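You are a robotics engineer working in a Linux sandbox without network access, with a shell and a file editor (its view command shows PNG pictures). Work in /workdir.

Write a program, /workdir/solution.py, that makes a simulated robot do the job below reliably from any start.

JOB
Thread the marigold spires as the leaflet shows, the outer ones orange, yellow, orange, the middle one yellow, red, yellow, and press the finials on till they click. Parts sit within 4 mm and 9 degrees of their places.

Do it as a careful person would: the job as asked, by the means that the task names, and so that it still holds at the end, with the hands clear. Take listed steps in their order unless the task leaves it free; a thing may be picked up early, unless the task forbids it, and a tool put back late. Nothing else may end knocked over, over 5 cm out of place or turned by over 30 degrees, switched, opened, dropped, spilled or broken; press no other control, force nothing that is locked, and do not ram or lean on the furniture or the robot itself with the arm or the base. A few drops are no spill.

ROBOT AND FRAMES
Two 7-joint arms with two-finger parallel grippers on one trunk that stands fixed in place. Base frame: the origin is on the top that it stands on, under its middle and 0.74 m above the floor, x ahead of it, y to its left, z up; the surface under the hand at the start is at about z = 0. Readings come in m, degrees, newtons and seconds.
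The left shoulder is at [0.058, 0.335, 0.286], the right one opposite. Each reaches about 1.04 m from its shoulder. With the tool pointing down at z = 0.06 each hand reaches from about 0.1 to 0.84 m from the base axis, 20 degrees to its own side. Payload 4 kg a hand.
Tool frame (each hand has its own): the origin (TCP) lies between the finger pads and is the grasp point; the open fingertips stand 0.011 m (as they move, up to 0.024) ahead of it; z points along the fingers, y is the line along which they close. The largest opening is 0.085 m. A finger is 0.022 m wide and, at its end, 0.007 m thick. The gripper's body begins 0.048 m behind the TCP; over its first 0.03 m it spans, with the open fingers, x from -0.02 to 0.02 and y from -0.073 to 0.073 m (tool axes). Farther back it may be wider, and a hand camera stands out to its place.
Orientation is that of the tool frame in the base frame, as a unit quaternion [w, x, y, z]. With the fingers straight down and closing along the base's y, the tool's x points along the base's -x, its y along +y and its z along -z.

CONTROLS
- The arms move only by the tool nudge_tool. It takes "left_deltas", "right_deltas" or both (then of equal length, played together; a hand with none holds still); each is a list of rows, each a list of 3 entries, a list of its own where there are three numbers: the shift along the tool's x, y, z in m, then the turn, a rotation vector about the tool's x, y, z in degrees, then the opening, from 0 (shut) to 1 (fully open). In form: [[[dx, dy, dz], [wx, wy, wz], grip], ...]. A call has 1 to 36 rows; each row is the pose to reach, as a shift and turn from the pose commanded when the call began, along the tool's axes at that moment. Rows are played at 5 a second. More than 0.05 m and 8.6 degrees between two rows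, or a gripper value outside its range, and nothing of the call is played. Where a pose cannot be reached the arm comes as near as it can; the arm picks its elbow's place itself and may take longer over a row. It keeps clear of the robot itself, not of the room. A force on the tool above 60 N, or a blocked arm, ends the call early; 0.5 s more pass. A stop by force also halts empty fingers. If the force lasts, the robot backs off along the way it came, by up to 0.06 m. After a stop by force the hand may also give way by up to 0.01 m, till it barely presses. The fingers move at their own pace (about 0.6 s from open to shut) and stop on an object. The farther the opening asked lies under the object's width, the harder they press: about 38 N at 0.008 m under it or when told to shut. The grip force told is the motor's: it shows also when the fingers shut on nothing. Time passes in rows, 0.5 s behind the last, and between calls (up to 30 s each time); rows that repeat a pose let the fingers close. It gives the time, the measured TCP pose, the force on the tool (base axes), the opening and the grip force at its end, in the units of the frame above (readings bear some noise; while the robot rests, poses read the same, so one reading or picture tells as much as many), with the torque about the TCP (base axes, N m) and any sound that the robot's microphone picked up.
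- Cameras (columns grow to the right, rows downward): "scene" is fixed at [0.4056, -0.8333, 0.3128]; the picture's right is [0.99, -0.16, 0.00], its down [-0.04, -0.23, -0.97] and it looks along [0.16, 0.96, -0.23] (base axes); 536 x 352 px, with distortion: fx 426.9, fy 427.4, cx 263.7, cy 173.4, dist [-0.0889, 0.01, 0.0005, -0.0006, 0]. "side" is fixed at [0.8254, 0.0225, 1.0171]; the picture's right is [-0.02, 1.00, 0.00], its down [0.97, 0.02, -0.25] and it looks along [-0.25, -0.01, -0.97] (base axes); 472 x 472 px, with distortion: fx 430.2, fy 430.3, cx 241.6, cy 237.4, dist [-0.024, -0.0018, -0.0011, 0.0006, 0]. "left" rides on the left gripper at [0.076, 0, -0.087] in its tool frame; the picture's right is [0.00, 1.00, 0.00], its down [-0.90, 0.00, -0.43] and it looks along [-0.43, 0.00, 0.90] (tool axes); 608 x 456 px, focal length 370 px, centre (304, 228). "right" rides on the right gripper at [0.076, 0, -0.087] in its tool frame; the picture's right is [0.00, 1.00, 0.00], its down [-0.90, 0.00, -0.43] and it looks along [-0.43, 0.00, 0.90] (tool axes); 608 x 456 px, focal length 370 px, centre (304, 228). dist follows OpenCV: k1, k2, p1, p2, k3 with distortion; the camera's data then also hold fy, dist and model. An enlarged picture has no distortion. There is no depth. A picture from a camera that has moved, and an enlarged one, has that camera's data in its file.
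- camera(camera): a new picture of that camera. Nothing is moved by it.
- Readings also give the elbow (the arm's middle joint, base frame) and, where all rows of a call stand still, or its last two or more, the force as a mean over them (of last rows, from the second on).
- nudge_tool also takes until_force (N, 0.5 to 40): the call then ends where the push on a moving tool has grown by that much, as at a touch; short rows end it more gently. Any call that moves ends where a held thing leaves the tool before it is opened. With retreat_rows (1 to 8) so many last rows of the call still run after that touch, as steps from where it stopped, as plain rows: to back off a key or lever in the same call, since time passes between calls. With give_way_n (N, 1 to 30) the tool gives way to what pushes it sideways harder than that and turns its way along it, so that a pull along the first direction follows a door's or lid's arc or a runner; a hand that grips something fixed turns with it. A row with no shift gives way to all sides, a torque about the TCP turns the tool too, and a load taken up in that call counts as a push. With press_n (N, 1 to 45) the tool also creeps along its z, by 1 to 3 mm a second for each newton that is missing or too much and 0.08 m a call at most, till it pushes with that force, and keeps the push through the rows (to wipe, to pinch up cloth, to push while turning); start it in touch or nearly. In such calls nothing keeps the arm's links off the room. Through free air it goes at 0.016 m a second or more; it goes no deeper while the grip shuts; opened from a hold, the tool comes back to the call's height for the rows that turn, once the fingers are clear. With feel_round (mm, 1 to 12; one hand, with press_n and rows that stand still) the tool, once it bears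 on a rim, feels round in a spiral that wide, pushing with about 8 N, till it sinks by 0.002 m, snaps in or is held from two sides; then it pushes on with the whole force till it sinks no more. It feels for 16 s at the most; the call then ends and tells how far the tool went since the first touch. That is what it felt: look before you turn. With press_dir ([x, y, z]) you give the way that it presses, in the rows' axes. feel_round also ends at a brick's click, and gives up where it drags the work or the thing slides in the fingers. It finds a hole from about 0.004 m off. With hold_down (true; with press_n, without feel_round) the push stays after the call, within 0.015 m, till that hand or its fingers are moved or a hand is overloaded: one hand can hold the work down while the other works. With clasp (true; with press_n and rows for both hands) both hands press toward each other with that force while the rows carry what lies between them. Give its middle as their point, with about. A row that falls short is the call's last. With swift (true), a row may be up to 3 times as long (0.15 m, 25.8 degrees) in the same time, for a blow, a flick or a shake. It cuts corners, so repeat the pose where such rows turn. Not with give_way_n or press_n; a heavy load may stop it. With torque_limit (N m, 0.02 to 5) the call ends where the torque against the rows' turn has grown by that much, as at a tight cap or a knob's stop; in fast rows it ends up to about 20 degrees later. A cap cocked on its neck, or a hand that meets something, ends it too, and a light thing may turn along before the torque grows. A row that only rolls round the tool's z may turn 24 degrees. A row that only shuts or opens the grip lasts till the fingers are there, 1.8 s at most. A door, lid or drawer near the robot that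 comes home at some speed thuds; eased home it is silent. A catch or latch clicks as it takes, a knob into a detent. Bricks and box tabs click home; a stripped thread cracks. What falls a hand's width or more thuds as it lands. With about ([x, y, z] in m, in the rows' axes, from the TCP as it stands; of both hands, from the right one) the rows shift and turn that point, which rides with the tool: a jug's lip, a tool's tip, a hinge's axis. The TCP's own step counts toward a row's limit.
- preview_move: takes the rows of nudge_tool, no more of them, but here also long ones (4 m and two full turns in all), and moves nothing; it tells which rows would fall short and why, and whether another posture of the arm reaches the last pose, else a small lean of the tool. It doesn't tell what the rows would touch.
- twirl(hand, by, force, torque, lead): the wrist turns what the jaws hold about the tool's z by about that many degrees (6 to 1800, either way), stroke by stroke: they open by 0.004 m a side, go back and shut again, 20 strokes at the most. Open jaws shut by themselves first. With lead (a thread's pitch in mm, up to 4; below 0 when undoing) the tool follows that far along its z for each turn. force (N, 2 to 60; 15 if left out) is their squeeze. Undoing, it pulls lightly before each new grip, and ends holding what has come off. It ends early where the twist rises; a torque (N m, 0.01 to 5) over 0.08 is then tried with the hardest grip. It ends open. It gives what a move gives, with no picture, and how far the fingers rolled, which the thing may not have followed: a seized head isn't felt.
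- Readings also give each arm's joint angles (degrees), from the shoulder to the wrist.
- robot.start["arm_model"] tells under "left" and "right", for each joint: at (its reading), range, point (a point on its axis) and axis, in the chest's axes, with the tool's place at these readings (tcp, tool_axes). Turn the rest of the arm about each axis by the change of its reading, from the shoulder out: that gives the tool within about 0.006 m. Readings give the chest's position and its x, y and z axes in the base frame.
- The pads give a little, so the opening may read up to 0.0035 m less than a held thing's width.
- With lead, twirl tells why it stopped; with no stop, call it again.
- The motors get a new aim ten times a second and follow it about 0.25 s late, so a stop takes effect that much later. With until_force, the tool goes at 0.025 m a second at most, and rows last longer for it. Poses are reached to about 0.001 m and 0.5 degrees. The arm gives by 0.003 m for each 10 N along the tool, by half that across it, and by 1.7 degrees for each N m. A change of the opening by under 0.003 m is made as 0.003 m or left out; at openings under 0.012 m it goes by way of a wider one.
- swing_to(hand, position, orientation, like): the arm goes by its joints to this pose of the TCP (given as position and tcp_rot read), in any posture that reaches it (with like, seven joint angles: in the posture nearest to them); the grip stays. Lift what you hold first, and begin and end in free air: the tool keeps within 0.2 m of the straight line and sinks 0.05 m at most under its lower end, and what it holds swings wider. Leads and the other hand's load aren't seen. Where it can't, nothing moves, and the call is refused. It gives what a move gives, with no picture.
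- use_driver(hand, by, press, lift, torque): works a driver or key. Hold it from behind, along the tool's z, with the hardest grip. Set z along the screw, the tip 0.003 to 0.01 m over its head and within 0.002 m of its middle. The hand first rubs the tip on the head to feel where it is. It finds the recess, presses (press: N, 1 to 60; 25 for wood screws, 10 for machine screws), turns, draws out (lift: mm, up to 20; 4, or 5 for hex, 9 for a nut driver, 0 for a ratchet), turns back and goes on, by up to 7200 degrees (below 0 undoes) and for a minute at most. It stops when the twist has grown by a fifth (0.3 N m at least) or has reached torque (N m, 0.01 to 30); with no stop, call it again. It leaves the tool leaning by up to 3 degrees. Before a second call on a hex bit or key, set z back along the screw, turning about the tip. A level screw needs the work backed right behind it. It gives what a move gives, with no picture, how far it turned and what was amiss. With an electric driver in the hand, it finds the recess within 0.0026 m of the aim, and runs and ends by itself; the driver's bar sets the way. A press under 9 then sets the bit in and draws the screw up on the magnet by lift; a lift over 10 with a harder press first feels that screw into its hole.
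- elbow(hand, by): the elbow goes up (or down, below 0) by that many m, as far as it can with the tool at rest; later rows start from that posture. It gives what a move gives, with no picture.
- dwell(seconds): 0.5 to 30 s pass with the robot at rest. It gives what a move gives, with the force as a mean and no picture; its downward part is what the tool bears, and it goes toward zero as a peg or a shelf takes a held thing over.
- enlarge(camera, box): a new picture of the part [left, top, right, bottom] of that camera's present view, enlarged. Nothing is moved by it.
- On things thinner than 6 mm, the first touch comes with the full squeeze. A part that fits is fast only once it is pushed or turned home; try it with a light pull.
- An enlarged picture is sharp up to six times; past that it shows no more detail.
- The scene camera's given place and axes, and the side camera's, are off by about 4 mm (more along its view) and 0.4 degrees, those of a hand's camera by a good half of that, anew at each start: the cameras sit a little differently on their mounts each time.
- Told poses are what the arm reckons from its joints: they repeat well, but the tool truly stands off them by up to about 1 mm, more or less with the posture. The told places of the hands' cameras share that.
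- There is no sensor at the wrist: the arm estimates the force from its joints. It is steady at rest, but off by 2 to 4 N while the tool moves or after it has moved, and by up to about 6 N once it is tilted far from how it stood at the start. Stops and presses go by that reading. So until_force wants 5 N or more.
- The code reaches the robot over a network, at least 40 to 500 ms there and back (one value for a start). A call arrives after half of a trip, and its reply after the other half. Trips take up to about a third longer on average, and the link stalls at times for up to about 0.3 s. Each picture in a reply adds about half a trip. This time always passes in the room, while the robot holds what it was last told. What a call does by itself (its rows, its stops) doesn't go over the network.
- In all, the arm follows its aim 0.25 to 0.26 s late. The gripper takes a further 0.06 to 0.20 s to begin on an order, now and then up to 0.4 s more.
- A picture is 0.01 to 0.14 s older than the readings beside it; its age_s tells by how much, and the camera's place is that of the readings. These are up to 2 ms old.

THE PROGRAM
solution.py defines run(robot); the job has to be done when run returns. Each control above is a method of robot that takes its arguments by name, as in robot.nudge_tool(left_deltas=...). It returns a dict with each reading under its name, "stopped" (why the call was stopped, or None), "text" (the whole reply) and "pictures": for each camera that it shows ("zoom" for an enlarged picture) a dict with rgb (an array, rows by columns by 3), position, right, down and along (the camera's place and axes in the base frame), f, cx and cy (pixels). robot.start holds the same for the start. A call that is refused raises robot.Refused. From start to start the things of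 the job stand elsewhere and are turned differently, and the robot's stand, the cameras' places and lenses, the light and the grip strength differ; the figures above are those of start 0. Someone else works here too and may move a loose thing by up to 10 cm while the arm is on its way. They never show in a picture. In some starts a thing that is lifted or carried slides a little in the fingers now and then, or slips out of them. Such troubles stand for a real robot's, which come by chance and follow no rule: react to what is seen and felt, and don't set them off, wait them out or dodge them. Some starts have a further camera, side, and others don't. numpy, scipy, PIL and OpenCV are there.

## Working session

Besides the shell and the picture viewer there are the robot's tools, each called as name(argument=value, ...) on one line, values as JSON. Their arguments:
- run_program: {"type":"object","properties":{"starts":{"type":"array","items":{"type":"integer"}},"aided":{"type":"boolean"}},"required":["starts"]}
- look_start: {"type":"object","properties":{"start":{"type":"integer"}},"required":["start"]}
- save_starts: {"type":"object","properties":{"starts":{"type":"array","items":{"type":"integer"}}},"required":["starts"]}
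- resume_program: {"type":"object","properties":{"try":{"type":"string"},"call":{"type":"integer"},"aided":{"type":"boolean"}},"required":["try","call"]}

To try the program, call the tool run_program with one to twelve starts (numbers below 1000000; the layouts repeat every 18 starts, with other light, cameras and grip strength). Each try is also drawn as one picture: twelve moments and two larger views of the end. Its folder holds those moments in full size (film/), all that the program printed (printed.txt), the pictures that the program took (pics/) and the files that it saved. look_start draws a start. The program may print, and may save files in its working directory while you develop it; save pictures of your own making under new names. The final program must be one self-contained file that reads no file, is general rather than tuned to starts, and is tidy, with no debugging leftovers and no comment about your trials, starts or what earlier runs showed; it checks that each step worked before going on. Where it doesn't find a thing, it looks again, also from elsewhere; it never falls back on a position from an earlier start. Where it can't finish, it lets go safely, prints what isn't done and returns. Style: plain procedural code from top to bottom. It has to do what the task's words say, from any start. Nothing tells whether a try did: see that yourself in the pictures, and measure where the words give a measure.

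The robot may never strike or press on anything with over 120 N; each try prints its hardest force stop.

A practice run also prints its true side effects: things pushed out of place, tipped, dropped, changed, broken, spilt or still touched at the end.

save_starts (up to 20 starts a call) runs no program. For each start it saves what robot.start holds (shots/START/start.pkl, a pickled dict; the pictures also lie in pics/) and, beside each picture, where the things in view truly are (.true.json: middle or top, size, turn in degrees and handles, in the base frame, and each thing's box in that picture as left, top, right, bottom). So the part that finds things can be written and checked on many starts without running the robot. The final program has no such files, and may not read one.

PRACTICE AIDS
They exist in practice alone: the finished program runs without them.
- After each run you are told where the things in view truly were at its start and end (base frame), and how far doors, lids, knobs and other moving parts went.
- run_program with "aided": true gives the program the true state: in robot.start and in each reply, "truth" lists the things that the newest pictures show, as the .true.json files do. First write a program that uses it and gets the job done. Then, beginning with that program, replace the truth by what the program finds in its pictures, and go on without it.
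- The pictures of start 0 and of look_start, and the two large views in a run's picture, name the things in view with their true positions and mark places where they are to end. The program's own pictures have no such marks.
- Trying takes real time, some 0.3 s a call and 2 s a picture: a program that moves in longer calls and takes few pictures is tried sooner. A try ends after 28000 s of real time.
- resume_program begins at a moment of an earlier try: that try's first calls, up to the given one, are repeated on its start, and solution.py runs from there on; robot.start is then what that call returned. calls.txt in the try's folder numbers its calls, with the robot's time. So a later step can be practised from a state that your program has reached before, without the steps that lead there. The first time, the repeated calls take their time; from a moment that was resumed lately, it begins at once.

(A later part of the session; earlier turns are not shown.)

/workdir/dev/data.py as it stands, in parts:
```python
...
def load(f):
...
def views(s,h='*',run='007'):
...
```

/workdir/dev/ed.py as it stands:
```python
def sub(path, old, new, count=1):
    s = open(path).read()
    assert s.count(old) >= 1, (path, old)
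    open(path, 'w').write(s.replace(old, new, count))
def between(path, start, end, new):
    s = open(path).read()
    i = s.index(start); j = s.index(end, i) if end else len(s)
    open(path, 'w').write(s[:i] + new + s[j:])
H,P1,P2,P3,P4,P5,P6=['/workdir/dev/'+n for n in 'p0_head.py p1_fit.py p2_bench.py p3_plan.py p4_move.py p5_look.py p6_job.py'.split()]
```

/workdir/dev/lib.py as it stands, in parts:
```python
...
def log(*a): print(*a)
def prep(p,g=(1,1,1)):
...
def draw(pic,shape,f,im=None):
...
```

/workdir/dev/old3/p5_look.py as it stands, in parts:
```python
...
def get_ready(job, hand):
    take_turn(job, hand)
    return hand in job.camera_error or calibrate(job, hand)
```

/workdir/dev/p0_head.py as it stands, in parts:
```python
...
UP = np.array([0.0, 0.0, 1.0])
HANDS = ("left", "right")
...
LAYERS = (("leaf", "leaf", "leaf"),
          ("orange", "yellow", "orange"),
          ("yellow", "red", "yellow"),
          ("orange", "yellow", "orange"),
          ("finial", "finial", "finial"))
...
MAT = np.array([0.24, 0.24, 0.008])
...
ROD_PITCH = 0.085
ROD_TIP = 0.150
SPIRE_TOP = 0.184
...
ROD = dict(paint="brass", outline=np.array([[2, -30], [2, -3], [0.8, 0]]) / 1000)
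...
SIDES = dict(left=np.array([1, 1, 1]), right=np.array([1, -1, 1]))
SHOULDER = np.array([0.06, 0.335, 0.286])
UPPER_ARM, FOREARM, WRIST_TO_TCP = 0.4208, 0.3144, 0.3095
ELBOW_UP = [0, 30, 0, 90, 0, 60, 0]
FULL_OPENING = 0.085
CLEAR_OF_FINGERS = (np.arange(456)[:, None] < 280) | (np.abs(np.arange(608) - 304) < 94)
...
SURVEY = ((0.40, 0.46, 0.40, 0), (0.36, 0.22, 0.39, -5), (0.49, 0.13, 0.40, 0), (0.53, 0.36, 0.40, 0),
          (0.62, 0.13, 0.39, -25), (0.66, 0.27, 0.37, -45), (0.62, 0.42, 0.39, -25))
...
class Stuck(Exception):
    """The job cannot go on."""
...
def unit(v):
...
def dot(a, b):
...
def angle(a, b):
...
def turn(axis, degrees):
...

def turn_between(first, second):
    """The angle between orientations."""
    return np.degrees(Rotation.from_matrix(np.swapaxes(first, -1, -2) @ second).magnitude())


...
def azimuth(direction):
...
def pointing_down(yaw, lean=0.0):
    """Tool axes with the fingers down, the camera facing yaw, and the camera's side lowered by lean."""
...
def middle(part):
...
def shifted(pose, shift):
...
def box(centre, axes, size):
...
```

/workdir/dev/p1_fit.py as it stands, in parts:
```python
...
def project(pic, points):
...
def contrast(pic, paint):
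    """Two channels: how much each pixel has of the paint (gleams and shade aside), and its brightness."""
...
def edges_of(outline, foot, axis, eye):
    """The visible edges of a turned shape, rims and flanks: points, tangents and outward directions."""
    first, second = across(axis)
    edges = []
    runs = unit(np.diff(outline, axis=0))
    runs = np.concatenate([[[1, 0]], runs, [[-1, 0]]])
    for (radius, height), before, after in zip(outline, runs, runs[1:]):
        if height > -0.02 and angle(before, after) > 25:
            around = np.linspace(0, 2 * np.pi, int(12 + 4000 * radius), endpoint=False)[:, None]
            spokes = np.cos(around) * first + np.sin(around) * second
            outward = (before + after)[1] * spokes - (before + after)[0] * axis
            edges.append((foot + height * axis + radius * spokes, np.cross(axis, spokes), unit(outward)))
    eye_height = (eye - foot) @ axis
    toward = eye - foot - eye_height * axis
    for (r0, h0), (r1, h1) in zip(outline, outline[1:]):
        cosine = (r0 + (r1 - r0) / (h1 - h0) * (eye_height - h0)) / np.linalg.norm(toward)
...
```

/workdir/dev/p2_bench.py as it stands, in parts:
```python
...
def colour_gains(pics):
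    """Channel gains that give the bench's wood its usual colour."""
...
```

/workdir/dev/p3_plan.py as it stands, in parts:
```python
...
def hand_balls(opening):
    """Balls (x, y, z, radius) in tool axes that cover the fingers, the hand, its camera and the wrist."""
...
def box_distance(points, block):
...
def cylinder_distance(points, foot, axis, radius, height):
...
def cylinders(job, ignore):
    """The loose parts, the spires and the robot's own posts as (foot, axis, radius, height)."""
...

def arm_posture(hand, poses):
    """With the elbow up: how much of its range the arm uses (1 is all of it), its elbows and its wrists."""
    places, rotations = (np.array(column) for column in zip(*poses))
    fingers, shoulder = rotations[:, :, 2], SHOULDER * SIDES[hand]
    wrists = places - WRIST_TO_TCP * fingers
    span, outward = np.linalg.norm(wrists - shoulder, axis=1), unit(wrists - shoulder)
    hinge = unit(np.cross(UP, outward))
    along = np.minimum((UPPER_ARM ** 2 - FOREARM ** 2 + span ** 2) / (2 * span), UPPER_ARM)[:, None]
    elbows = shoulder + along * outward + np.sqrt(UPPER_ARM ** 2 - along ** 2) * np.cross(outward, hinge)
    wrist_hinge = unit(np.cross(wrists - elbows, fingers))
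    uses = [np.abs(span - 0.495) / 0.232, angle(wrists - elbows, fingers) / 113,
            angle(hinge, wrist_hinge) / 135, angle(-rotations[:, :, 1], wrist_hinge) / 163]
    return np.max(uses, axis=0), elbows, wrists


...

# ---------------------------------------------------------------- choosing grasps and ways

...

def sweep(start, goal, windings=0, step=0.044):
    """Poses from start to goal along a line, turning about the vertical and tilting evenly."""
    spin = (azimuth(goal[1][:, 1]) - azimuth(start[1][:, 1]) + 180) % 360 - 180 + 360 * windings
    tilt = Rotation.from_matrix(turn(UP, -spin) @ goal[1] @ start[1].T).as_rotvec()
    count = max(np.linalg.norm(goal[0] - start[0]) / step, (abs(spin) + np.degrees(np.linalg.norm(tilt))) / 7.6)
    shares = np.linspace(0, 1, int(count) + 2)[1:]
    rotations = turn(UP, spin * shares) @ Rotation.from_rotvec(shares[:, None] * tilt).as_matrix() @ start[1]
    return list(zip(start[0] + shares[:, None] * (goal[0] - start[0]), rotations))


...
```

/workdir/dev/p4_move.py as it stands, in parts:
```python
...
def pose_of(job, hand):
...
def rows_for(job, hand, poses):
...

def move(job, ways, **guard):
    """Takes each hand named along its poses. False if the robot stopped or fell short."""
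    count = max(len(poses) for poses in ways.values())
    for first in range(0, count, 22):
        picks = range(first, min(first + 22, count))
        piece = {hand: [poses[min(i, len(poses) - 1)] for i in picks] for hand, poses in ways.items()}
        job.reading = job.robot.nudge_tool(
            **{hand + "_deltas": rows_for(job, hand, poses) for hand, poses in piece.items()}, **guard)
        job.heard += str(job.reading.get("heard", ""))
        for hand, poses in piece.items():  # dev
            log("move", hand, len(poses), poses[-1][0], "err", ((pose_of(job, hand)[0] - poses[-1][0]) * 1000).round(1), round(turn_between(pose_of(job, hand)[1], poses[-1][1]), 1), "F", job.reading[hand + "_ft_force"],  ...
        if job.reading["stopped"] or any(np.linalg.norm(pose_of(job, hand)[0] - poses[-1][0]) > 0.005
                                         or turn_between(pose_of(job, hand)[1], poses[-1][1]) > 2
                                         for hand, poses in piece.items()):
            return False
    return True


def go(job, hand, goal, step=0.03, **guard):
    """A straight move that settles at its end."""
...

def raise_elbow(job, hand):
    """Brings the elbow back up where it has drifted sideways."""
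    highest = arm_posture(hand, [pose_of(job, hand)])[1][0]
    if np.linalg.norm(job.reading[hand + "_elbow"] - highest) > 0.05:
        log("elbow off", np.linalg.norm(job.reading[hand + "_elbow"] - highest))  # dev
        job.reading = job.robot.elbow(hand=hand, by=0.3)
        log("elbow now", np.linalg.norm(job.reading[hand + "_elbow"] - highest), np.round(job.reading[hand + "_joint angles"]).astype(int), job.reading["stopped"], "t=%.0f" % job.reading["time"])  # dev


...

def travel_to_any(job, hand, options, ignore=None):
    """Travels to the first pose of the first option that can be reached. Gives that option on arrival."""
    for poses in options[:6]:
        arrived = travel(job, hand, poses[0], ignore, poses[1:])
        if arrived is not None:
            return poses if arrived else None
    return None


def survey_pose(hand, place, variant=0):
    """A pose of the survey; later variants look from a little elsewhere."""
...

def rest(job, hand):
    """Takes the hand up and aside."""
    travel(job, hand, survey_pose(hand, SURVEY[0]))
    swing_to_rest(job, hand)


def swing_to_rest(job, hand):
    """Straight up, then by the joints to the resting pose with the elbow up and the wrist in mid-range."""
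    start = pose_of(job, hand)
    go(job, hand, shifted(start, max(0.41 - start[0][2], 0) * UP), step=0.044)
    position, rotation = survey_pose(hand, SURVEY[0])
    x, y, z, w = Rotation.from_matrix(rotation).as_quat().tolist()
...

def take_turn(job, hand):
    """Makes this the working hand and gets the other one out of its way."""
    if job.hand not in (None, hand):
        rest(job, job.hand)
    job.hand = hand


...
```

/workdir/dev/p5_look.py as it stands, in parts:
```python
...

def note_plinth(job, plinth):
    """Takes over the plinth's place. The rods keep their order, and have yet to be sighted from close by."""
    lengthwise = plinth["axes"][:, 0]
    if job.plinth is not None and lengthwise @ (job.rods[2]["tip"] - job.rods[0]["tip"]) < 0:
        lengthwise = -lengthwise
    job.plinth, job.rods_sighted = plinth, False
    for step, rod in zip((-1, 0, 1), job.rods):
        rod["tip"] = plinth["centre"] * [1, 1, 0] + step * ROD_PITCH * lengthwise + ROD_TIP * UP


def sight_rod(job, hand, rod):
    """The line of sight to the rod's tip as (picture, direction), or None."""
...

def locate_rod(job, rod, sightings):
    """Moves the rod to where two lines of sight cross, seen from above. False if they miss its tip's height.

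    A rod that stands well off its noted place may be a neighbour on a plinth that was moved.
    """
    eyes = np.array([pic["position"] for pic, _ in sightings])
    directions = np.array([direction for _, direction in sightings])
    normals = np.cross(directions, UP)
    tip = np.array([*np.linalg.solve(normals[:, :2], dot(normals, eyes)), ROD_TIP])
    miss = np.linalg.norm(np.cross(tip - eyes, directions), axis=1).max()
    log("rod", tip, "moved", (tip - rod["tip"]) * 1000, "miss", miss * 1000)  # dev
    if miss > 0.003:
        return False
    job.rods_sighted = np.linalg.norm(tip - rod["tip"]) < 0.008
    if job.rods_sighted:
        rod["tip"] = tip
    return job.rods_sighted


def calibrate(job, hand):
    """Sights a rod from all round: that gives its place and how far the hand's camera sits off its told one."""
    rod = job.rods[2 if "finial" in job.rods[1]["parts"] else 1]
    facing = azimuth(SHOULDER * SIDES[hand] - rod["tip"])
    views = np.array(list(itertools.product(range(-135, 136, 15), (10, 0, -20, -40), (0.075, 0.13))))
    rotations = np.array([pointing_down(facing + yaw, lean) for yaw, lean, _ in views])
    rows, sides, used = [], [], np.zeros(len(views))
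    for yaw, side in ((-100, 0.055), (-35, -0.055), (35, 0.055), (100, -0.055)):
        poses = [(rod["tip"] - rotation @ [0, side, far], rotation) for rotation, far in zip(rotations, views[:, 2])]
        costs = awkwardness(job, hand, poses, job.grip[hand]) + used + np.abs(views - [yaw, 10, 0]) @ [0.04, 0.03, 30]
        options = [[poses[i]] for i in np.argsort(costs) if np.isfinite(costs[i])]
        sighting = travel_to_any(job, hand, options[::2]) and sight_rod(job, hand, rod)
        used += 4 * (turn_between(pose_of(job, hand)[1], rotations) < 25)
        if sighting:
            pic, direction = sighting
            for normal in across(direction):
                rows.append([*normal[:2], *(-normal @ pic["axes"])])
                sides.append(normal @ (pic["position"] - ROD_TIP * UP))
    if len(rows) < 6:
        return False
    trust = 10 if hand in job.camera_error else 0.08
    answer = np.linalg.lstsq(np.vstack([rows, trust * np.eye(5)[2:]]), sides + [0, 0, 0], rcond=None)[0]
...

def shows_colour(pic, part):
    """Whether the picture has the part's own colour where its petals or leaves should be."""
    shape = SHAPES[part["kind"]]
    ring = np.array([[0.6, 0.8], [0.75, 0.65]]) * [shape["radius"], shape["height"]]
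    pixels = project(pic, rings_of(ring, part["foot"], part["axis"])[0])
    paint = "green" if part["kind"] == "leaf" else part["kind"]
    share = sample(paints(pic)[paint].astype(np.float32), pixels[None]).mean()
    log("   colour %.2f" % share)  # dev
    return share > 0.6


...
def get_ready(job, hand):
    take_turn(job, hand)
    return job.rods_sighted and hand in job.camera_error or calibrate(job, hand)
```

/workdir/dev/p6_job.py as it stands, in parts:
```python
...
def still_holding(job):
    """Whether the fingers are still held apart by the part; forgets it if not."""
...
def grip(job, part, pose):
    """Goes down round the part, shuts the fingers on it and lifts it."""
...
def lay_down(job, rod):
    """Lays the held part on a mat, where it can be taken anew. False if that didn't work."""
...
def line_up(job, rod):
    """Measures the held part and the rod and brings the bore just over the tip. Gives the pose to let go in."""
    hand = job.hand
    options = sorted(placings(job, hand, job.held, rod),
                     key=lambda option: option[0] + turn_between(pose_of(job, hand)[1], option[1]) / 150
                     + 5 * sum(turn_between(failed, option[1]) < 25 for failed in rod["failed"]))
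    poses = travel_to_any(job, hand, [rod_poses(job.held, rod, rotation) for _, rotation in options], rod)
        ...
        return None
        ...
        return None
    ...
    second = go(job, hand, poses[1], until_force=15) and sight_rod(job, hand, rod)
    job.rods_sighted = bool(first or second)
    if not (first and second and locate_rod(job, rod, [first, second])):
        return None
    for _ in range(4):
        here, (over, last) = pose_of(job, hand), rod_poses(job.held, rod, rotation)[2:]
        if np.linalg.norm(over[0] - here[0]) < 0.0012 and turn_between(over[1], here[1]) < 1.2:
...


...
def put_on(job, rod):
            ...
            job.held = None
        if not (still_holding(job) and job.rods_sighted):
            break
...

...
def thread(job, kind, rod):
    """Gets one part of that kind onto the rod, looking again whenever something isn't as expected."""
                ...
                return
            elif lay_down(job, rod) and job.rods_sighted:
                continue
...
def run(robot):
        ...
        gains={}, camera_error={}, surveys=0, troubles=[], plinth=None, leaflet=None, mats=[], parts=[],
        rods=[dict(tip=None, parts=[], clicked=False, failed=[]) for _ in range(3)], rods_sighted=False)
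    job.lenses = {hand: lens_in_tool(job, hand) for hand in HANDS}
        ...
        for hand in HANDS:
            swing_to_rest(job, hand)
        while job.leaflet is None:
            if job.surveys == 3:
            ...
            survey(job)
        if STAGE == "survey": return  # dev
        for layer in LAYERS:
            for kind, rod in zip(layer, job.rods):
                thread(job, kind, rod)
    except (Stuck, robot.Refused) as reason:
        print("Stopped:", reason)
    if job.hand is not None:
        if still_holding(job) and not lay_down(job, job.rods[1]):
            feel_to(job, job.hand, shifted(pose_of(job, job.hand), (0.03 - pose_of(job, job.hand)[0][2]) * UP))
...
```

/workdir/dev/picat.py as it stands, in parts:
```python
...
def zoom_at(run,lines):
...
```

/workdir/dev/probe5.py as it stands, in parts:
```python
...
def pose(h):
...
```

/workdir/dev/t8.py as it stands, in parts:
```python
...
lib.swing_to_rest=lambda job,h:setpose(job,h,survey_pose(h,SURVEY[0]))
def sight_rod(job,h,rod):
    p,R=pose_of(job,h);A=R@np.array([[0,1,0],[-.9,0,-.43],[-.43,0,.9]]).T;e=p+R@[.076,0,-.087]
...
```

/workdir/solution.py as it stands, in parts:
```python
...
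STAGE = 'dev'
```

View /workdir/dev/m1.png

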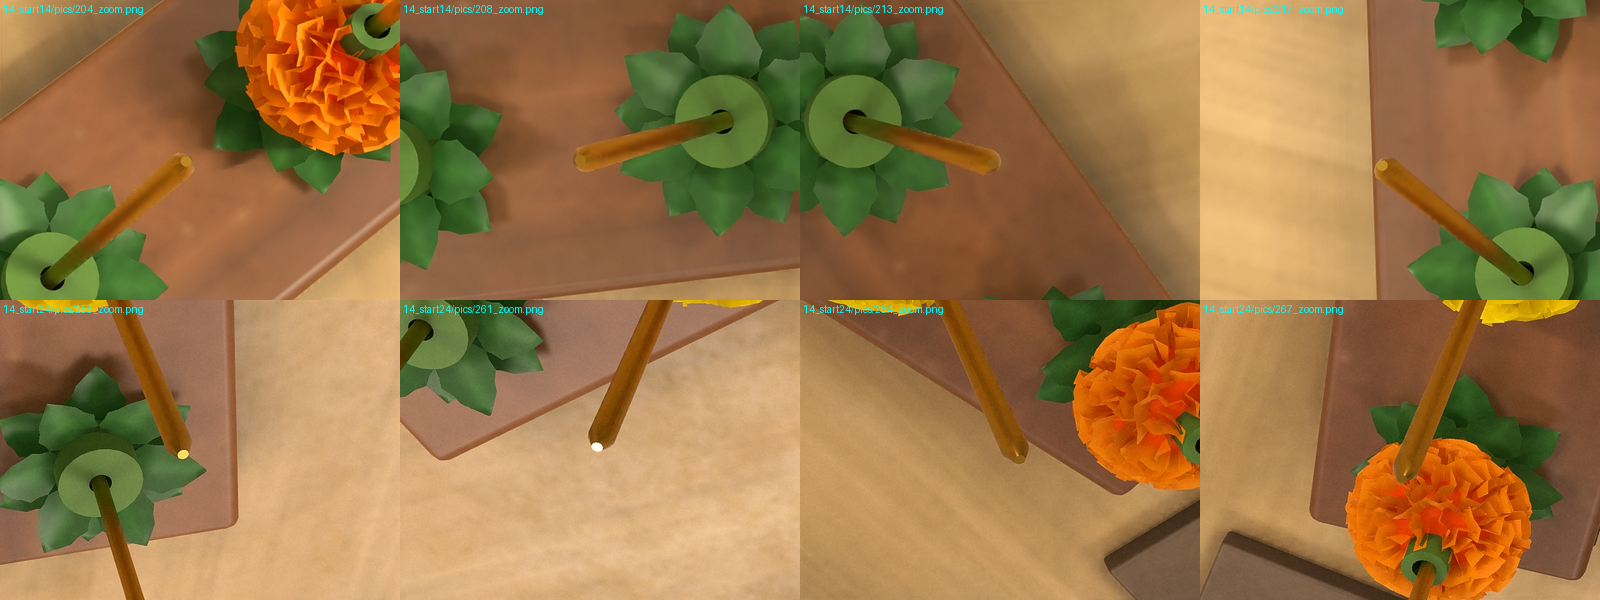

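```bash
cd /workdir/dev; cat > t9.py <<'EOF'
from lib import *
import lib,re
from picat import zoom_at
ims=[]
for run,s,h,off,lines in (('014',14,'right',[0,0,0],(232,236,240,244)),('014',24,'left',[0.8899,-1.8401,1.9595],(279,283,285,287))):
    G=colour_gains(views(s,h,run)[:7]);Lg=open(f'/workdir/runs/{run}_start{s}/log.txt').read().split('\n')
    for n,f in zip(lines,zoom_at(f'{run}_start{s}',lines)):
        p=prep(load(f),G);A=np.column_stack([p['right'],p['down'],p['along']]);p['position']=p['position']+A@np.array(off)/1e3
        foot,axis=[np.array(eval(x)) for x in re.findall(r'\[.*?\]',Lg[n-1])]
        im=draw(p,ROD,dict(foot=foot,axis=unit(axis)));c=project(p,foot).astype(int);print(p.get('age_s'),c,p['f'])
        t=contrast(p,'brass')[...,0];t=np.dstack([np.clip((t-120)*1.6,0,255).astype(np.uint8)]*3)
        ims.append(np.vstack([cv2.resize(x[c[1]-70:c[1]+70,c[0]-70:c[0]+70],(400,400)) for x in (im,t)]))
cv2.imwrite('m1.png',np.vstack([np.hstack(ims[:4]),np.hstack(ims[4:])])[:,:,::-1])
EOF
python3 t9.py
```

```text
0.028 [270 255] 1784.3
0.034 [312 233] 1813.1
0.035 [253 236] 1813.1
0.03 [276 251] 1798.6
0.052 [277 235] 1813.1
0.052 [299 222] 1798.6
0.039 [333 242] 1813.1
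0.052 [326 226] 1798.6
```

View /workdir/dev/m1.png

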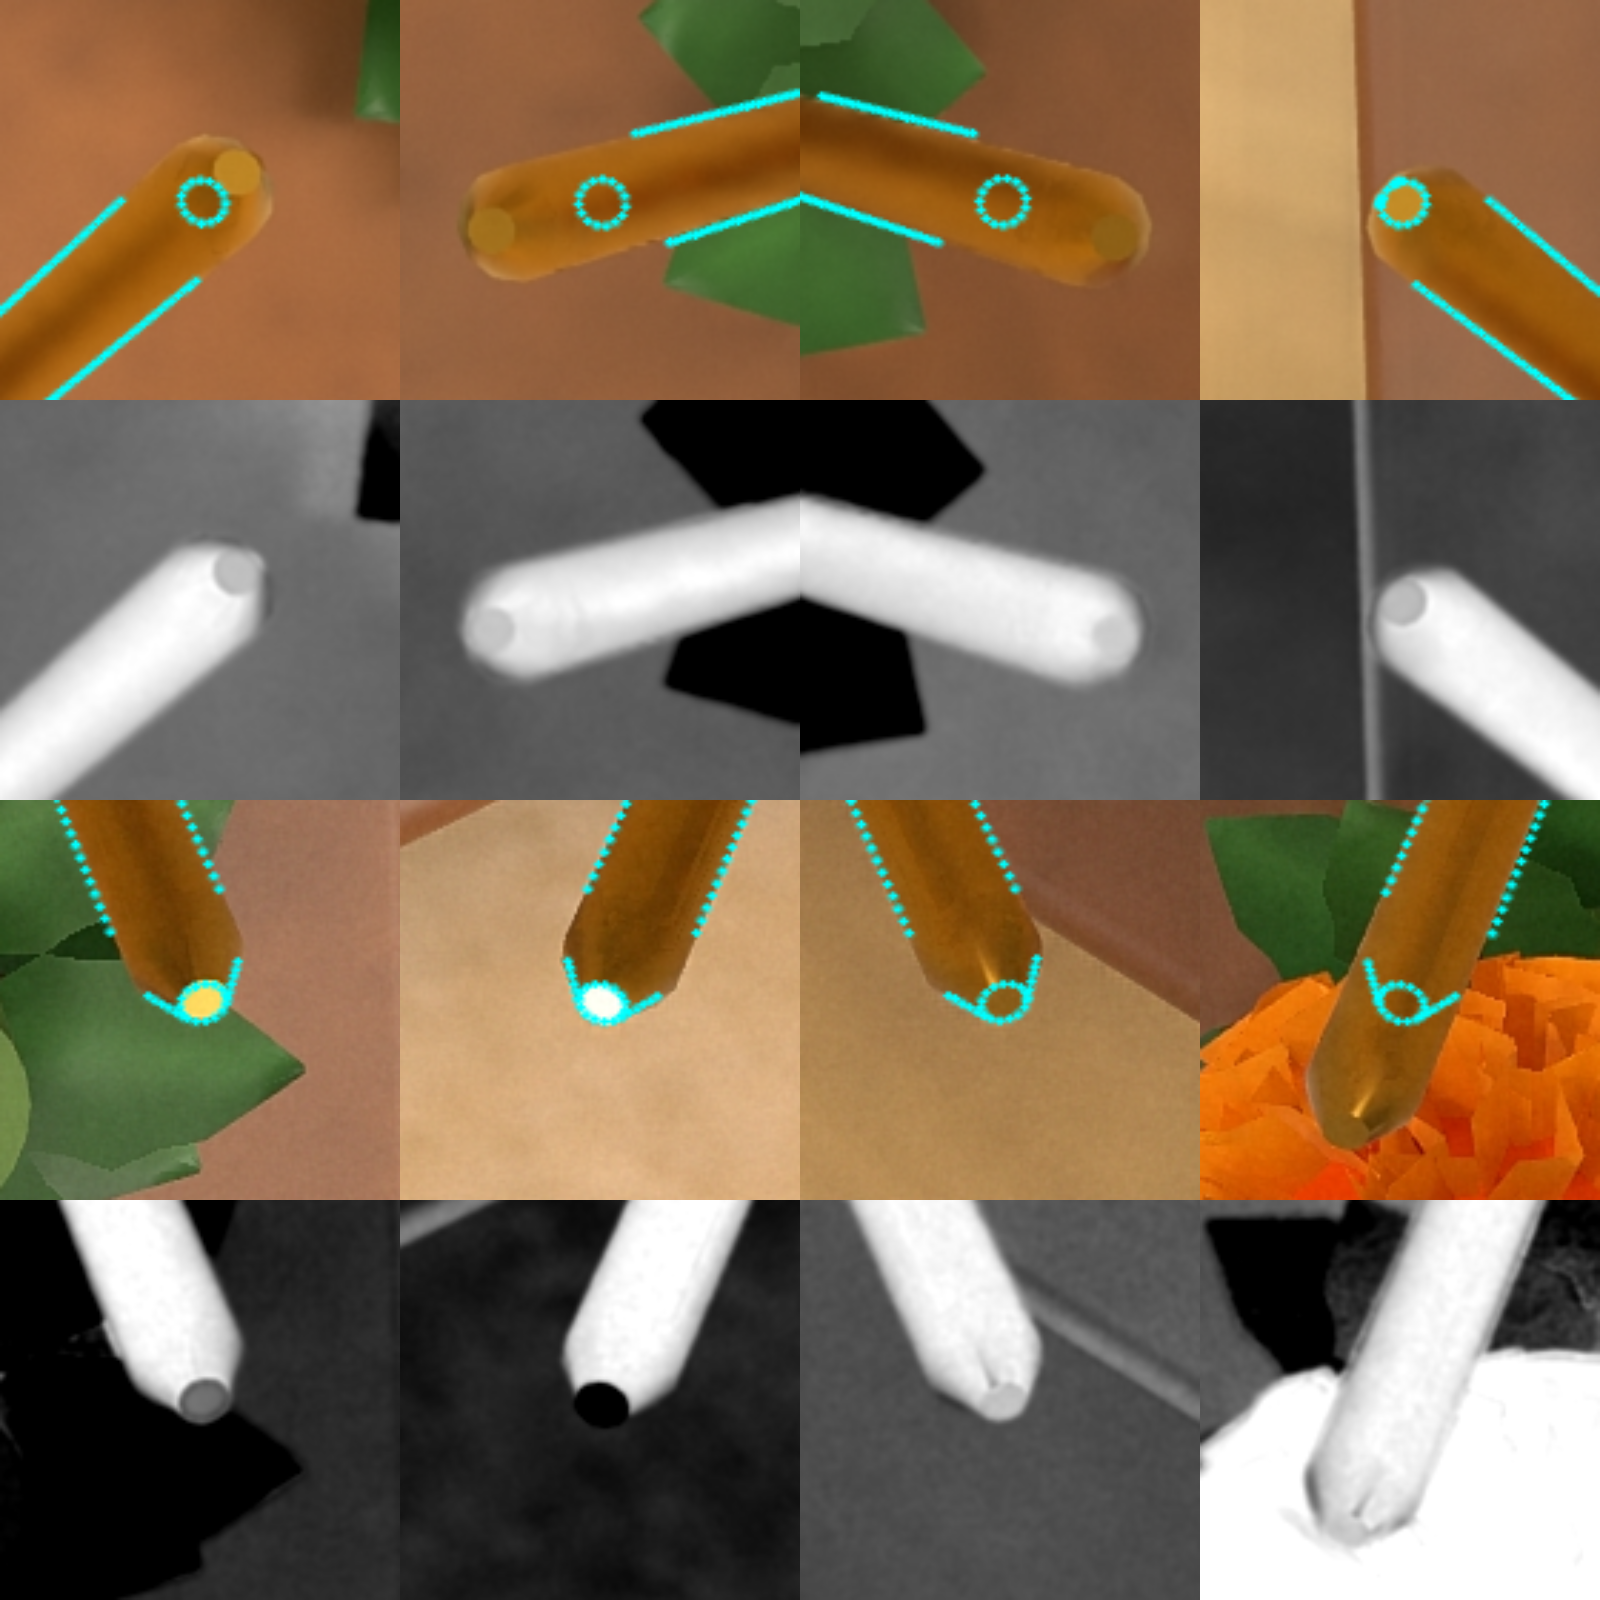

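```bash
cd /workdir/dev
cat > t10.py <<'EOF'
from lib import *
import re,pickle
d=pickle.load(open('/workdir/shots/0/start.pkl','rb'))
for h in HANDS:
    m=d['arm_model'][h];print(h,m['range'] if 'range' in m else m.keys())
print({tuple(np.round(pickle.load(open(f'/workdir/shots/{s}/start.pkl','rb'))['arm_model']['left']['point'][0],3)) for s in range(18)})
def fk(hand,q):
    q=np.asarray(q,float)*[-1,1,-1,1,-1,1,-1]+[0,0,0,0,0,0,180]
    up=Rotation.from_euler('ZYZ',q[:,:3],degrees=True).as_matrix();fo=up@Rotation.from_euler('YZ',q[:,3:5],degrees=True).as_matrix();to=fo@Rotation.from_euler('YZ',q[:,5:],degrees=True).as_matrix()
    e=SHOULDER+UPPER_ARM*up[:,:,2];w=e+FOREARM*fo[:,:,2];S=SIDES[hand]
    return (w+WRIST_TO_TCP*to[:,:,2])*S,to*np.outer(S,S),e*S
for h in HANDS:
    P=[];Q=[]
    for f in glob.glob('/workdir/runs/014_*/log.txt'):
        for l in open(f):
            if l.startswith('move '+h):
                a=re.findall(r'\[.*?\]',l);P.append(np.array(eval(a[0]))+np.array(eval(a[1]))/1e3);Q.append(eval(a[3]))
    E=fk(h,Q)[0]-P;print(h,len(P),E.mean(0),E.std(0),np.percentile(np.linalg.norm(E,axis=1),[50,90,100]))
    p,R,e=fk(h,[d[h+'_joint angles']]);w,x,y,z=d[h+'_tcp_rot'];print(p,d[h+'_position'],e,d[h+'_elbow'],turn_between(R[0],Rotation.from_quat([x,y,z,w]).as_matrix()))
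EOF
python3 t10.py
```

```text
left [[-175.0, 175.0], [-126.0, 126.0], [-175.0, 175.0], [2.0, 145.0], [-175.0, 175.0], [-117.0, 117.0], [-175.0, 175.0]]
right [[-175.0, 175.0], [-126.0, 126.0], [-175.0, 175.0], [2.0, 145.0], [-175.0, 175.0], [-117.0, 117.0], [-175.0, 175.0]]
{(np.float64(0.06), np.float64(0.33), np.float64(-0.128))}
left 930 [-0.0099  0.069  -0.0002] [0.1003 0.1776 0.0039] [0.107  0.3343 1.0224]
[[0.3156 0.6959 0.2826]] [0.4851, 0.246, 0.2869] [[0.2287 0.4028 0.6655]] [0.2221, 0.4029, 0.667] 43.765454196167816
right 844 [-0.1263 -0.0191  0.0011] [0.2299 0.2586 0.0052] [0.1637 0.6737 1.0946]
[[ 0.3601 -0.6131  0.2817]] [0.4276, -0.1697, 0.2847] [[ 0.1998 -0.3591  0.6822]] [0.194, -0.361, 0.683] 19.408027912800716
```

```bash
cd /workdir/dev; cat > t10.py <<'EOF'
from lib import *
import re,pickle
D=[pickle.load(open(f'/workdir/shots/{s}/start.pkl','rb')) for s in range(18)]
print({tuple(np.round(d['arm_model'][h]['point'][0],3)) for d in D for h in HANDS},{tuple(np.round(d['chest position'],3)) for d in D})
def fk(hand,q,sg):
    q=np.asarray(q,float)*[sg[0],1,sg[1],1,sg[2],1,sg[3]]+[0,0,0,0,0,0,180]
    up=Rotation.from_euler('ZYZ',q[:,:3],degrees=True).as_matrix();fo=up@Rotation.from_euler('YZ',q[:,3:5],degrees=True).as_matrix();to=fo@Rotation.from_euler('YZ',q[:,5:],degrees=True).as_matrix()
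    e=SHOULDER*SIDES[hand]+UPPER_ARM*up[:,:,2];w=e+FOREARM*fo[:,:,2]
    return (w+WRIST_TO_TCP*to[:,:,2]),to,e
for h in HANDS:
    P=[];Q=[]
    for f in glob.glob('/workdir/runs/014_*/log.txt'):
        for l in open(f):
            if l.startswith('move '+h):
                a=re.findall(r'\[.*?\]',l);P.append(np.array(eval(a[0]))+np.array(eval(a[1]))/1e3);Q.append(eval(a[3]))
    RR=np.array([Rotation.from_quat(np.roll(d[h+'_tcp_rot'],-1)).as_matrix() for d in D])
    res=[]
    for sg in itertools.product((1,-1),repeat=4):
        E=fk(h,Q,sg)[0]-P;res.append((np.linalg.norm(E,axis=1).mean()+turn_between(fk(h,[d[h+'_joint angles'] for d in D],sg)[1],RR).mean()/100,sg,np.percentile(np.linalg.norm(E,axis=1),[50,90,100]),turn_between(fk(h,[d[h+'_joint angles'] for d in D],sg)[1],RR).max()))
    print(h,sorted(res,key=lambda r:r[0])[:2])
    m=D[0]['arm_model'][h];print(np.array(m['axis']).round(2),m['at'])
EOF
python3 t10.py
```

```text
{(np.float64(0.06), np.float64(-0.33), np.float64(-0.128)), (np.float64(0.06), np.float64(0.33), np.float64(-0.128))} {(np.float64(-0.0), np.float64(-0.0), np.float64(0.286))}
left [(np.float64(0.009375097240149479), (-1, 1, 1, 1), array([0.0084, 0.0128, 0.0202]), np.float64(0.14828043824340167)), (np.float64(0.43888285186649034), (1, -1, -1, -1), array([0.4138, 0.8152, 1.1059]), np.float64(0.5522770744531398))]
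[[ 0.    0.   -1.  ]
 [-0.37  0.93  0.  ]
 [ 0.4   0.16  0.9 ]
 [ 0.4   0.86 -0.33]
 [ 0.85 -0.48 -0.23]
 [ 0.49  0.87  0.  ]
 [ 0.   -0.   -1.  ]] [-21.92, 25.57, -49.71, 87.05, 19.79, 76.46, 150.32]
right [(np.float64(0.011029411681563957), (1, -1, -1, -1), array([0.0091, 0.0187, 0.0318]), np.float64(0.12536816468021134)), (np.float64(0.5109509529392542), (1, -1, 1, -1), array([0.1383, 0.4554, 0.629 ]), np.float64(78.6037058294398))]
[[ 0.    0.    1.  ]
 [ 0.17  0.99  0.  ]
 [-0.33  0.06 -0.94]
 [-0.54  0.81  0.24]
 [-0.75 -0.59  0.29]
 [-0.62  0.79  0.  ]
 [ 0.   -0.    1.  ]] [-9.82, 19.7, -45.29, 93.15, 14.42, 73.25, 141.92]
```

```bash
cd /workdir; python3 - <<'EOF'
import sys; sys.path.insert(0,'dev')
from ed import *
sub(H, 'ELBOW_UP = [0, 30, 0, 90, 0, 60, 0]\n', '')
sub(P1, 'angle(before, after) > 25', 'angle(before, after) > 20')

between(P3, 'def arm_posture(', '# ---------------------------------------------------------------- choosing', '''def joints_for(hand, poses):
    """For each pose the arm's joint angles with the elbow up. The right arm mirrors the left."""
    mirror = SIDES[hand]
    places, rotations = (np.array(column) for column in zip(*poses))
    wrists = (places - WRIST_TO_TCP * rotations[:, :, 2]) * mirror - SHOULDER
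    span = np.linalg.norm(wrists, axis=1)
    bend, slack = np.degrees(np.arccos(np.clip(
        [(span ** 2 - UPPER_ARM ** 2 - FOREARM ** 2) / (2 * UPPER_ARM * FOREARM),
         (span ** 2 + UPPER_ARM ** 2 - FOREARM ** 2) / (2 * UPPER_ARM * span)], -1, 1)))
    bearing, lift = azimuth(wrists.T), angle(wrists, UP) - slack
    forearms = euler("ZY", np.column_stack([bearing, lift + bend]))
    wrist_turns = np.swapaxes(forearms, 1, 2) @ (rotations * np.outer(mirror, mirror)) @ turn(UP, 180)
    roll = np.degrees(np.arctan2(wrist_turns[:, 1, 2], wrist_turns[:, 0, 2]))
    twist = np.degrees(np.arctan2(wrist_turns[:, 2, 1], -wrist_turns[:, 2, 0]))
    return np.column_stack([-bearing, lift, 0 * lift, bend, roll, angle(wrist_turns[:, :, 2], UP), twist])


def arm_at(hand, joints):
    """For each row of joint angles the tool's place and orientation, the wrist and the elbow."""
    mirror = SIDES[hand]
    upper_arms = euler("ZYZ", joints[:, :3] * [-1, 1, 1])
    forearms = upper_arms @ euler("YZ", joints[:, 3:5])
    tools = forearms @ euler("YZ", joints[:, 5:] + [0, 180])
    elbows = SHOULDER + UPPER_ARM * upper_arms[:, :, 2]
    wrists = elbows + FOREARM * forearms[:, :, 2]
    places = wrists + WRIST_TO_TCP * tools[:, :, 2]
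    return places * mirror, tools * np.outer(mirror, mirror), wrists * mirror, elbows * mirror


def strain(joints):
    """How much of its handy range the arm uses; 1 is all of it. A straight wrist isn't handy."""
    return np.max(np.abs(joints - [0, 0, 0, 81, 0, 57, 0]) / [165, 120, 170, 61, 115, 55, 160], axis=1)


def body_balls(hand, joints, opening, held):
    """For each posture the centres of balls round hand, load and forearm; their radii; which aren't at the fingers."""
    places, rotations, wrists, elbows = arm_at(hand, joints)
    balls = hand_balls(opening)
    if held is not None:
        balls = np.vstack([balls, [*middle(held), 0.024]])
    forearm = wrists[:, None] + np.array([0.2, 0.4, 0.6])[:, None] * (elbows - wrists)[:, None]
    centres = np.concatenate([places[:, None] + np.einsum("nij,bj->nbi", rotations, balls[:, :3]), forearm], axis=1)
    return centres, np.concatenate([balls[:, 3], [0.06] * 3]), np.concatenate([balls[:, 2] < -0.03, [True] * 3])


def clearance(job, hand, joints, opening, ignore=None, held=None):
    """For each posture the least distance of hand, load and forearm from anything."""
    centres, radii, behind_fingers = body_balls(hand, joints, opening, held)
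    distances = [np.where(behind_fingers, centres[..., 2] - MAT[2], 1), box_distance(centres, job.plinth),
                 box_distance(centres, job.leaflet) - 0.012]
    distances += [cylinder_distance(centres, *cylinder) for cylinder in cylinders(job, ignore)]
    return (np.min(distances, axis=0) - radii).min(axis=1)


def near_spires(job, hand, joints):
    """For each posture: whether the hand could meet the spires there, had someone pushed the plinth meanwhile."""
    top = SPIRE_TOP if any("finial" in rod["parts"] for rod in job.rods) else ROD_TIP
    zone = box(job.plinth["centre"] * [1, 1, 0], job.plinth["axes"], [0.44, 0.28, 2 * top + 0.02])
    centres, radii, _ = body_balls(hand, joints, job.grip[hand], job.held)
    return (box_distance(centres, zone) < radii).any(axis=1)


def awkwardness(job, hand, poses, opening, ignore=None):
    """A cost for each pose that grows as room or range run short, and is infinite where they are used up."""
    joints = joints_for(hand, poses)
    room, use = clearance(job, hand, joints, opening, ignore), strain(joints)
    cost = 4 * np.clip(1 - room / 0.025, 0, 1) ** 2 + 3 * np.clip(use / 0.3 - 7 / 3, 0, 1) ** 2
    return np.where((room > 0.002) & (use < 1), cost, np.inf)


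''')
between(P3, 'def sweep(', None, '''def sweep(start, goal, step=0.044):
    """Poses from start to goal along a line, turning evenly."""
    spin = Rotation.from_matrix(goal[1] @ start[1].T).as_rotvec()
    count = max(np.linalg.norm(goal[0] - start[0]) / step, turn_between(start[1], goal[1]) / 7.6)
    shares = np.linspace(0, 1, int(count) + 2)[1:, None]
    return list(zip(start[0] + shares * (goal[0] - start[0]),
                    Rotation.from_rotvec(shares * spin).as_matrix() @ start[1]))


def line_is_free(job, hand, start, goal, ignore):
    """Whether the straight way is in reach and no tighter than its ends."""
    joints = joints_for(hand, [start] + sweep(start, goal, step=0.01))
    room, use = clearance(job, hand, joints, job.grip[hand], ignore, job.held), strain(joints)
    return room.min() > min(room[0], room[-1], 0.01) - 0.003 and use.max() < max(use[0], use[-1], 1) + 0.01


def perches(job, hand, pose, ignore):
    """Poses in free air, straight over this one or drawn in toward the shoulder, as (length of way, pose)."""
    inward = unit((SHOULDER * SIDES[hand] - pose[0]) * [1, 1, 0])
    rises = np.unique(np.maximum(np.array([0.13, 0.18, 0.22, 0.26, 0.3, 0.35, 0.41]) - pose[0][2], 0))
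    shifts = np.unique([rise * (UP + pull * inward) for rise in rises for pull in (0, 0.6, 1.2)], axis=0)
    return [(np.linalg.norm(shift), shifted(pose, shift)) for shift in shifts
            if line_is_free(job, hand, pose, shifted(pose, shift), ignore)
            and strain(joints_for(hand, [shifted(pose, shift)]))[0] < 1]


def swing_risk(job, hand, first, last):
    """For a swing between two postures: 0 if it is free, 1 if it passes low beside the spires, else infinite."""
    joints = np.linspace(first, last, 8 + int(np.abs(last - first).max() / 3))
    room = clearance(job, hand, joints, job.grip[hand], None, job.held)
    if room.min() < 0.035 or arm_at(hand, joints)[0][:, 2].min() < 0.11:
        return np.inf
    return int(near_spires(job, hand, joints).any())

''')
sub(H, '''def turn_between(''', '''def euler(axes, degrees):
    return Rotation.from_euler(axes, degrees, degrees=True).as_matrix()


def turn_between(''')

between(P4, 'def raise_elbow(', 'def travel_to_any(', '''def joints_of(job, hand):
    return np.array(job.reading[hand + "_joint angles"])


def swing(job, hand, joints):
    """Moves the arm by its joints to this posture, a wide swing in stages. False if the robot wouldn't."""
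    start = joints_of(job, hand)
    stages = np.linspace(start, joints, 2 + int(np.abs(joints - start)[:6].max() / 60))[1:]
    for like, place, rotation in zip(stages, *arm_at(hand, stages)[:2]):
        x, y, z, w = Rotation.from_matrix(rotation).as_quat().tolist()
        before, t0 = joints_of(job, hand), job.reading["time"]  # dev
        try:
            job.reading = job.robot.swing_to(hand=hand, position=place.tolist(), orientation=[w, x, y, z],
                                             like=like.tolist())
        except job.robot.Refused as why:
            log("REFUSED", hand, place, like.round(), why)  # dev
            return False
        log("swing", hand, place, "err", ((pose_of(job, hand)[0] - place) * 1000).round(1), "dq", (like - before).round().astype(int), "off", (joints_of(job, hand) - like).round().astype(int), "dt=%.1f" % (job.reading["time"] - t0), notes(job), "t=%.0f" % job.reading["time"])  # dev
        if job.reading["stopped"]:
            return False
    return True


def swing_over(job, hand, goal, ignore):
    """Lifts the hand into free air and swings it to over the goal, with the elbow up. False if it can't."""
    ends = [[(length, pose, joints_for(hand, [pose])[0]) for length, pose in perches(job, hand, end, ignore)]
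            for end in (pose_of(job, hand), goal)]
    pairs = sorted(itertools.product(*ends), key=lambda pair: pair[0][0] + pair[1][0])
    for most_risk in (0, 1):
        for (_, perch, first), (_, _, last) in pairs:
            if perch[0][2] > pose_of(job, hand)[0][2] - 0.005 and swing_risk(job, hand, first, last) <= most_risk:
                if np.linalg.norm(perch[0] - pose_of(job, hand)[0]) > 0.005:
                    if not move(job, {hand: sweep(pose_of(job, hand), perch)}):
                        return False
                if swing_risk(job, hand, joints_of(job, hand), last) <= most_risk:
                    log("swing risk", most_risk) if most_risk else None  # dev
                    return swing(job, hand, last)
    return False


def travel(job, hand, goal, ignore=None, then=()):
    """Goes to the goal by a free way, if the arm can reach it and the poses after it.

    The last stretch is straight; beside the spires it is slow and stops at a touch.
    Gives None where the goal is out of reach, else whether the hand arrived.
    """
    here = pose_of(job, hand)
    if (np.linalg.norm(goal[0] - here[0]) > 0.12 or turn_between(here[1], goal[1]) > 25
            or not line_is_free(job, hand, here, goal, ignore)):
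        roomy = np.array([0.42, 0.2, 0.36]) * SIDES[hand], pointing_down(180)
        if not (swing_over(job, hand, goal, ignore)
                or swing_over(job, hand, roomy, ignore) and swing_over(job, hand, goal, ignore)):
            log("no way", hand, goal[0])  # dev
            return False if job.reading["stopped"] else None
    way = sweep(pose_of(job, hand), goal) + [goal]
    verdict = job.robot.preview_move(**{hand + "_deltas": rows_for(job, hand, way + list(then))})["text"]
    if "every row is in reach" not in verdict:
        log("preview", hand, goal[0], verdict[:300])  # dev
        return None
    free = len(np.trim_zeros(~near_spires(job, hand, joints_for(hand, way)), "b"))
    return move(job, {hand: way[:free]}) and move(job, {hand: way[free:]}, until_force=15)


''')
between(P4, 'def rest(job', 'def take_turn(', '''def rest(job, hand):
    """Takes the hand up and aside; where no way is known, straight up first."""
    goal = survey_pose(hand, SURVEY[0])
    if job.leaflet is None or not travel(job, hand, goal):
        here = pose_of(job, hand)
        go(job, hand, shifted(here, max(0.41 - here[0][2], 0) * UP), step=0.044)
        if not swing(job, hand, joints_for(hand, [goal])[0]):
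            raise Stuck(f"the {hand} arm found no way to its resting place")


''')
between(P4, '            log("move", hand', '        if job.reading["stopped"] or any', '''            log("move", hand, len(poses), poses[-1][0], "err", ((pose_of(job, hand)[0] - poses[-1][0]) * 1000).round(1), round(turn_between(pose_of(job, hand)[1], poses[-1][1]), 1), "F", job.reading[hand + "_ft_force"], job.reading[hand + "_opening"], job.reading[hand + "_finger_force"], np.round(job.reading[hand + "_joint angles"]).astype(int), "eo=%.2f" % np.linalg.norm(job.reading[hand + "_elbow"] - arm_at(hand, joints_for(hand, [pose_of(job, hand)]))[3][0]), notes(job), "t=%.0f" % job.reading["time"])  # dev
''')
sub(P4, 'def move(job, ways', '''def notes(job):  # dev
    return [line[:110] for line in job.reading["text"].split("\\n") if not line.startswith(("left_", "right_", "chest", "time", "hardest press")) and "joints allow" not in line] or ""  # dev


def move(job, ways''')

# rods and calibration
between(P5, 'def note_plinth(', 'def sight_rod(', '''def note_plinth(job, plinth):
    """Takes over the plinth's place. The rods keep their order; slack is how far off a rod may be found."""
    lengthwise = plinth["axes"][:, 0]
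    if job.plinth is not None and lengthwise @ (job.rods[2]["tip"] - job.rods[0]["tip"]) < 0:
        lengthwise = -lengthwise
    job.plinth, job.plinth_moved = plinth, False
    for step, rod in zip((-1, 0, 1), job.rods):
        rod.update(tip=plinth["centre"] * [1, 1, 0] + step * ROD_PITCH * lengthwise + ROD_TIP * UP, slack=0.015)


''')
between(P5, 'def locate_rod(', 'def shows_colour(', '''def locate_rod(job, rod, sightings):
    """Moves the rod to where two lines of sight cross, seen from above.

    False where that is well off its noted place: it may be a neighbour on a plinth that was moved.
    """
    eyes = np.array([pic["position"] for pic, _ in sightings])
    normals = np.cross([direction for _, direction in sightings], UP)
    tip = np.array([*np.linalg.solve(normals[:, :2], dot(normals, eyes)), ROD_TIP])
    log("rod", tip, "moved", (tip - rod["tip"]) * 1000, "miss", np.linalg.norm(np.cross(tip - eyes, [d for _, d in sightings]), axis=1) * 1000)  # dev
    if np.linalg.norm(tip - rod["tip"]) > rod["slack"]:
        return False
    rod.update(tip=tip, slack=0.006)
    return True


def calibrate(job, hand):
    """Sights a rod from all round: that gives its place and how far the hand's camera sits off its told one."""
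    rod = job.rods[2 if "finial" in job.rods[1]["parts"] else 1]
    facing = azimuth(SHOULDER * SIDES[hand] - rod["tip"])
    views = np.array(list(itertools.product(range(-135, 136, 15), (10, 0, -20, -40), (0.085, 0.13))))
    rotations = np.array([pointing_down(facing + yaw, lean) for yaw, lean, _ in views])
    rows, used = [], np.zeros(len(views))
    for yaw, side in ((-110, 0.06), (-55, -0.06), (0, 0.06), (55, -0.06), (110, 0.06)):
        poses = [(rod["tip"] - rotation @ [0, side, far], rotation) for rotation, far in zip(rotations, views[:, 2])]
        costs = awkwardness(job, hand, poses, job.grip[hand]) + used + np.abs(views - [yaw, 10, 0]) @ [0.04, 0.05, 30]
        options = [[poses[i]] for i in np.argsort(costs) if np.isfinite(costs[i])]
        sighting = travel_to_any(job, hand, options[::2]) and sight_rod(job, hand, rod)
        used += 4 * (turn_between(pose_of(job, hand)[1], rotations) < 25)
        if sighting:
            pic, direction = sighting
            level = unit(np.cross(direction, UP))
            rows += [[*normal[:2], *(-normal @ pic["axes"]), normal @ (pic["position"] - ROD_TIP * UP)]
                     for normal in (level, np.cross(direction, level))]
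    # A tip is hard to make out against a marigold, so the rows that fit worst may be left out.
    while len(rows) >= 8:
        system = np.vstack([rows, 0.05 * np.eye(6)[2:5]])
        answer = np.linalg.lstsq(system[:, :5], system[:, 5], rcond=None)[0]
        misses = np.abs(np.array(rows) @ [*answer, -1])
        log("calibrate", hand, len(rows), answer[:2], "shift", (answer[:2] - rod["tip"][:2]) * 1000, answer[2:] * 1000, "miss", misses.max() * 1000)  # dev
        if misses.max() < 0.0006:
            job.camera_error[hand] = answer[2:]
            shift = np.array([*answer[:2], ROD_TIP]) - rod["tip"]
            for other in job.rods:
                other.update(tip=other["tip"] + shift, slack=0.01)
            return True
        rows.pop(misses.argmax())
    return False


''')
sub(P5, 'return job.rods_sighted and hand in job.camera_error or calibrate(job, hand)', 'return hand in job.camera_error or calibrate(job, hand)')
sub(P6, '''    job.rods_sighted = bool(first or second)
    if not (first and second and locate_rod(job, rod, [first, second])):
        return None
''', '''    if not (first and second and locate_rod(job, rod, [first, second])):
        job.plinth_moved = bool(first) == bool(second)
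        return None
''')
sub(P6, 'if not (still_holding(job) and job.rods_sighted):', 'if job.plinth_moved or not still_holding(job):')
sub(P6, 'elif lay_down(job, rod) and job.rods_sighted:', 'elif lay_down(job, rod) and not job.plinth_moved:')
sub(P6, 'rods_sighted=False)', 'plinth_moved=False)')
sub(P6, '            swing_to_rest(job, hand)\n', '            rest(job, hand)\n')
sub(P6, '''        if STAGE == "survey": return  # dev
        for layer in LAYERS:
''', '''        if STAGE == "survey": return  # dev
        for hand in HANDS:
            get_ready(job, hand)
        for layer in LAYERS[:1 if STAGE == "leaves" else 5]:  # dev
            for kind, rod in zip(layer, job.rods): thread(job, kind, rod)  # dev
        if STAGE == "leaves": raise Stuck("stage")  # dev
        for layer in LAYERS if STAGE == "never" else []:
''')
EOF
grep -n "arm_posture\|routes(\|swing_to_rest\|rods_sighted\|raise_elbow" dev/p[0-9]*.py; tail -32 dev/p6_job.py
```

```text
        robot=robot, reading=robot.start, heard="", hand=None, held=None, grip=dict.fromkeys(HANDS, 1.0),
        gains={}, camera_error={}, surveys=0, troubles=[], plinth=None, leaflet=None, mats=[], parts=[],
        rods=[dict(tip=None, parts=[], clicked=False, failed=[]) for _ in range(3)], plinth_moved=False)
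    job.lenses = {hand: lens_in_tool(job, hand) for hand in HANDS}
    try:
        for hand in HANDS:
            rest(job, hand)
        while job.leaflet is None:
            if job.surveys == 3:
                raise Stuck("the plinth or the leaflet was not found")
            survey(job)
        if STAGE == "survey": return  # dev
        for hand in HANDS:
            get_ready(job, hand)
        for layer in LAYERS[:1 if STAGE == "leaves" else 5]:  # dev
            for kind, rod in zip(layer, job.rods): thread(job, kind, rod)  # dev
        if STAGE == "leaves": raise Stuck("stage")  # dev
        for layer in LAYERS if STAGE == "never" else []:
            for kind, rod in zip(layer, job.rods):
                thread(job, kind, rod)
    except (Stuck, robot.Refused) as reason:
        print("Stopped:", reason)
    if job.hand is not None:
        if still_holding(job) and not lay_down(job, job.rods[1]):
            feel_to(job, job.hand, shifted(pose_of(job, job.hand), (0.03 - pose_of(job, job.hand)[0][2]) * UP))
            let_go(job)
        rest(job, job.hand)
    for number, rod in enumerate(job.rods):
        missing = [layer[number] for layer in LAYERS[len(rod["parts"]):]]
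        if missing or not rod["clicked"]:
            print(f"Not done on rod {number + 1}:", ", ".join(missing) or "no click was heard from the finial")
    print("end t=%.0f surveys %d troubles %d" % (job.reading["time"], job.surveys, len(job.troubles)))  # dev
```

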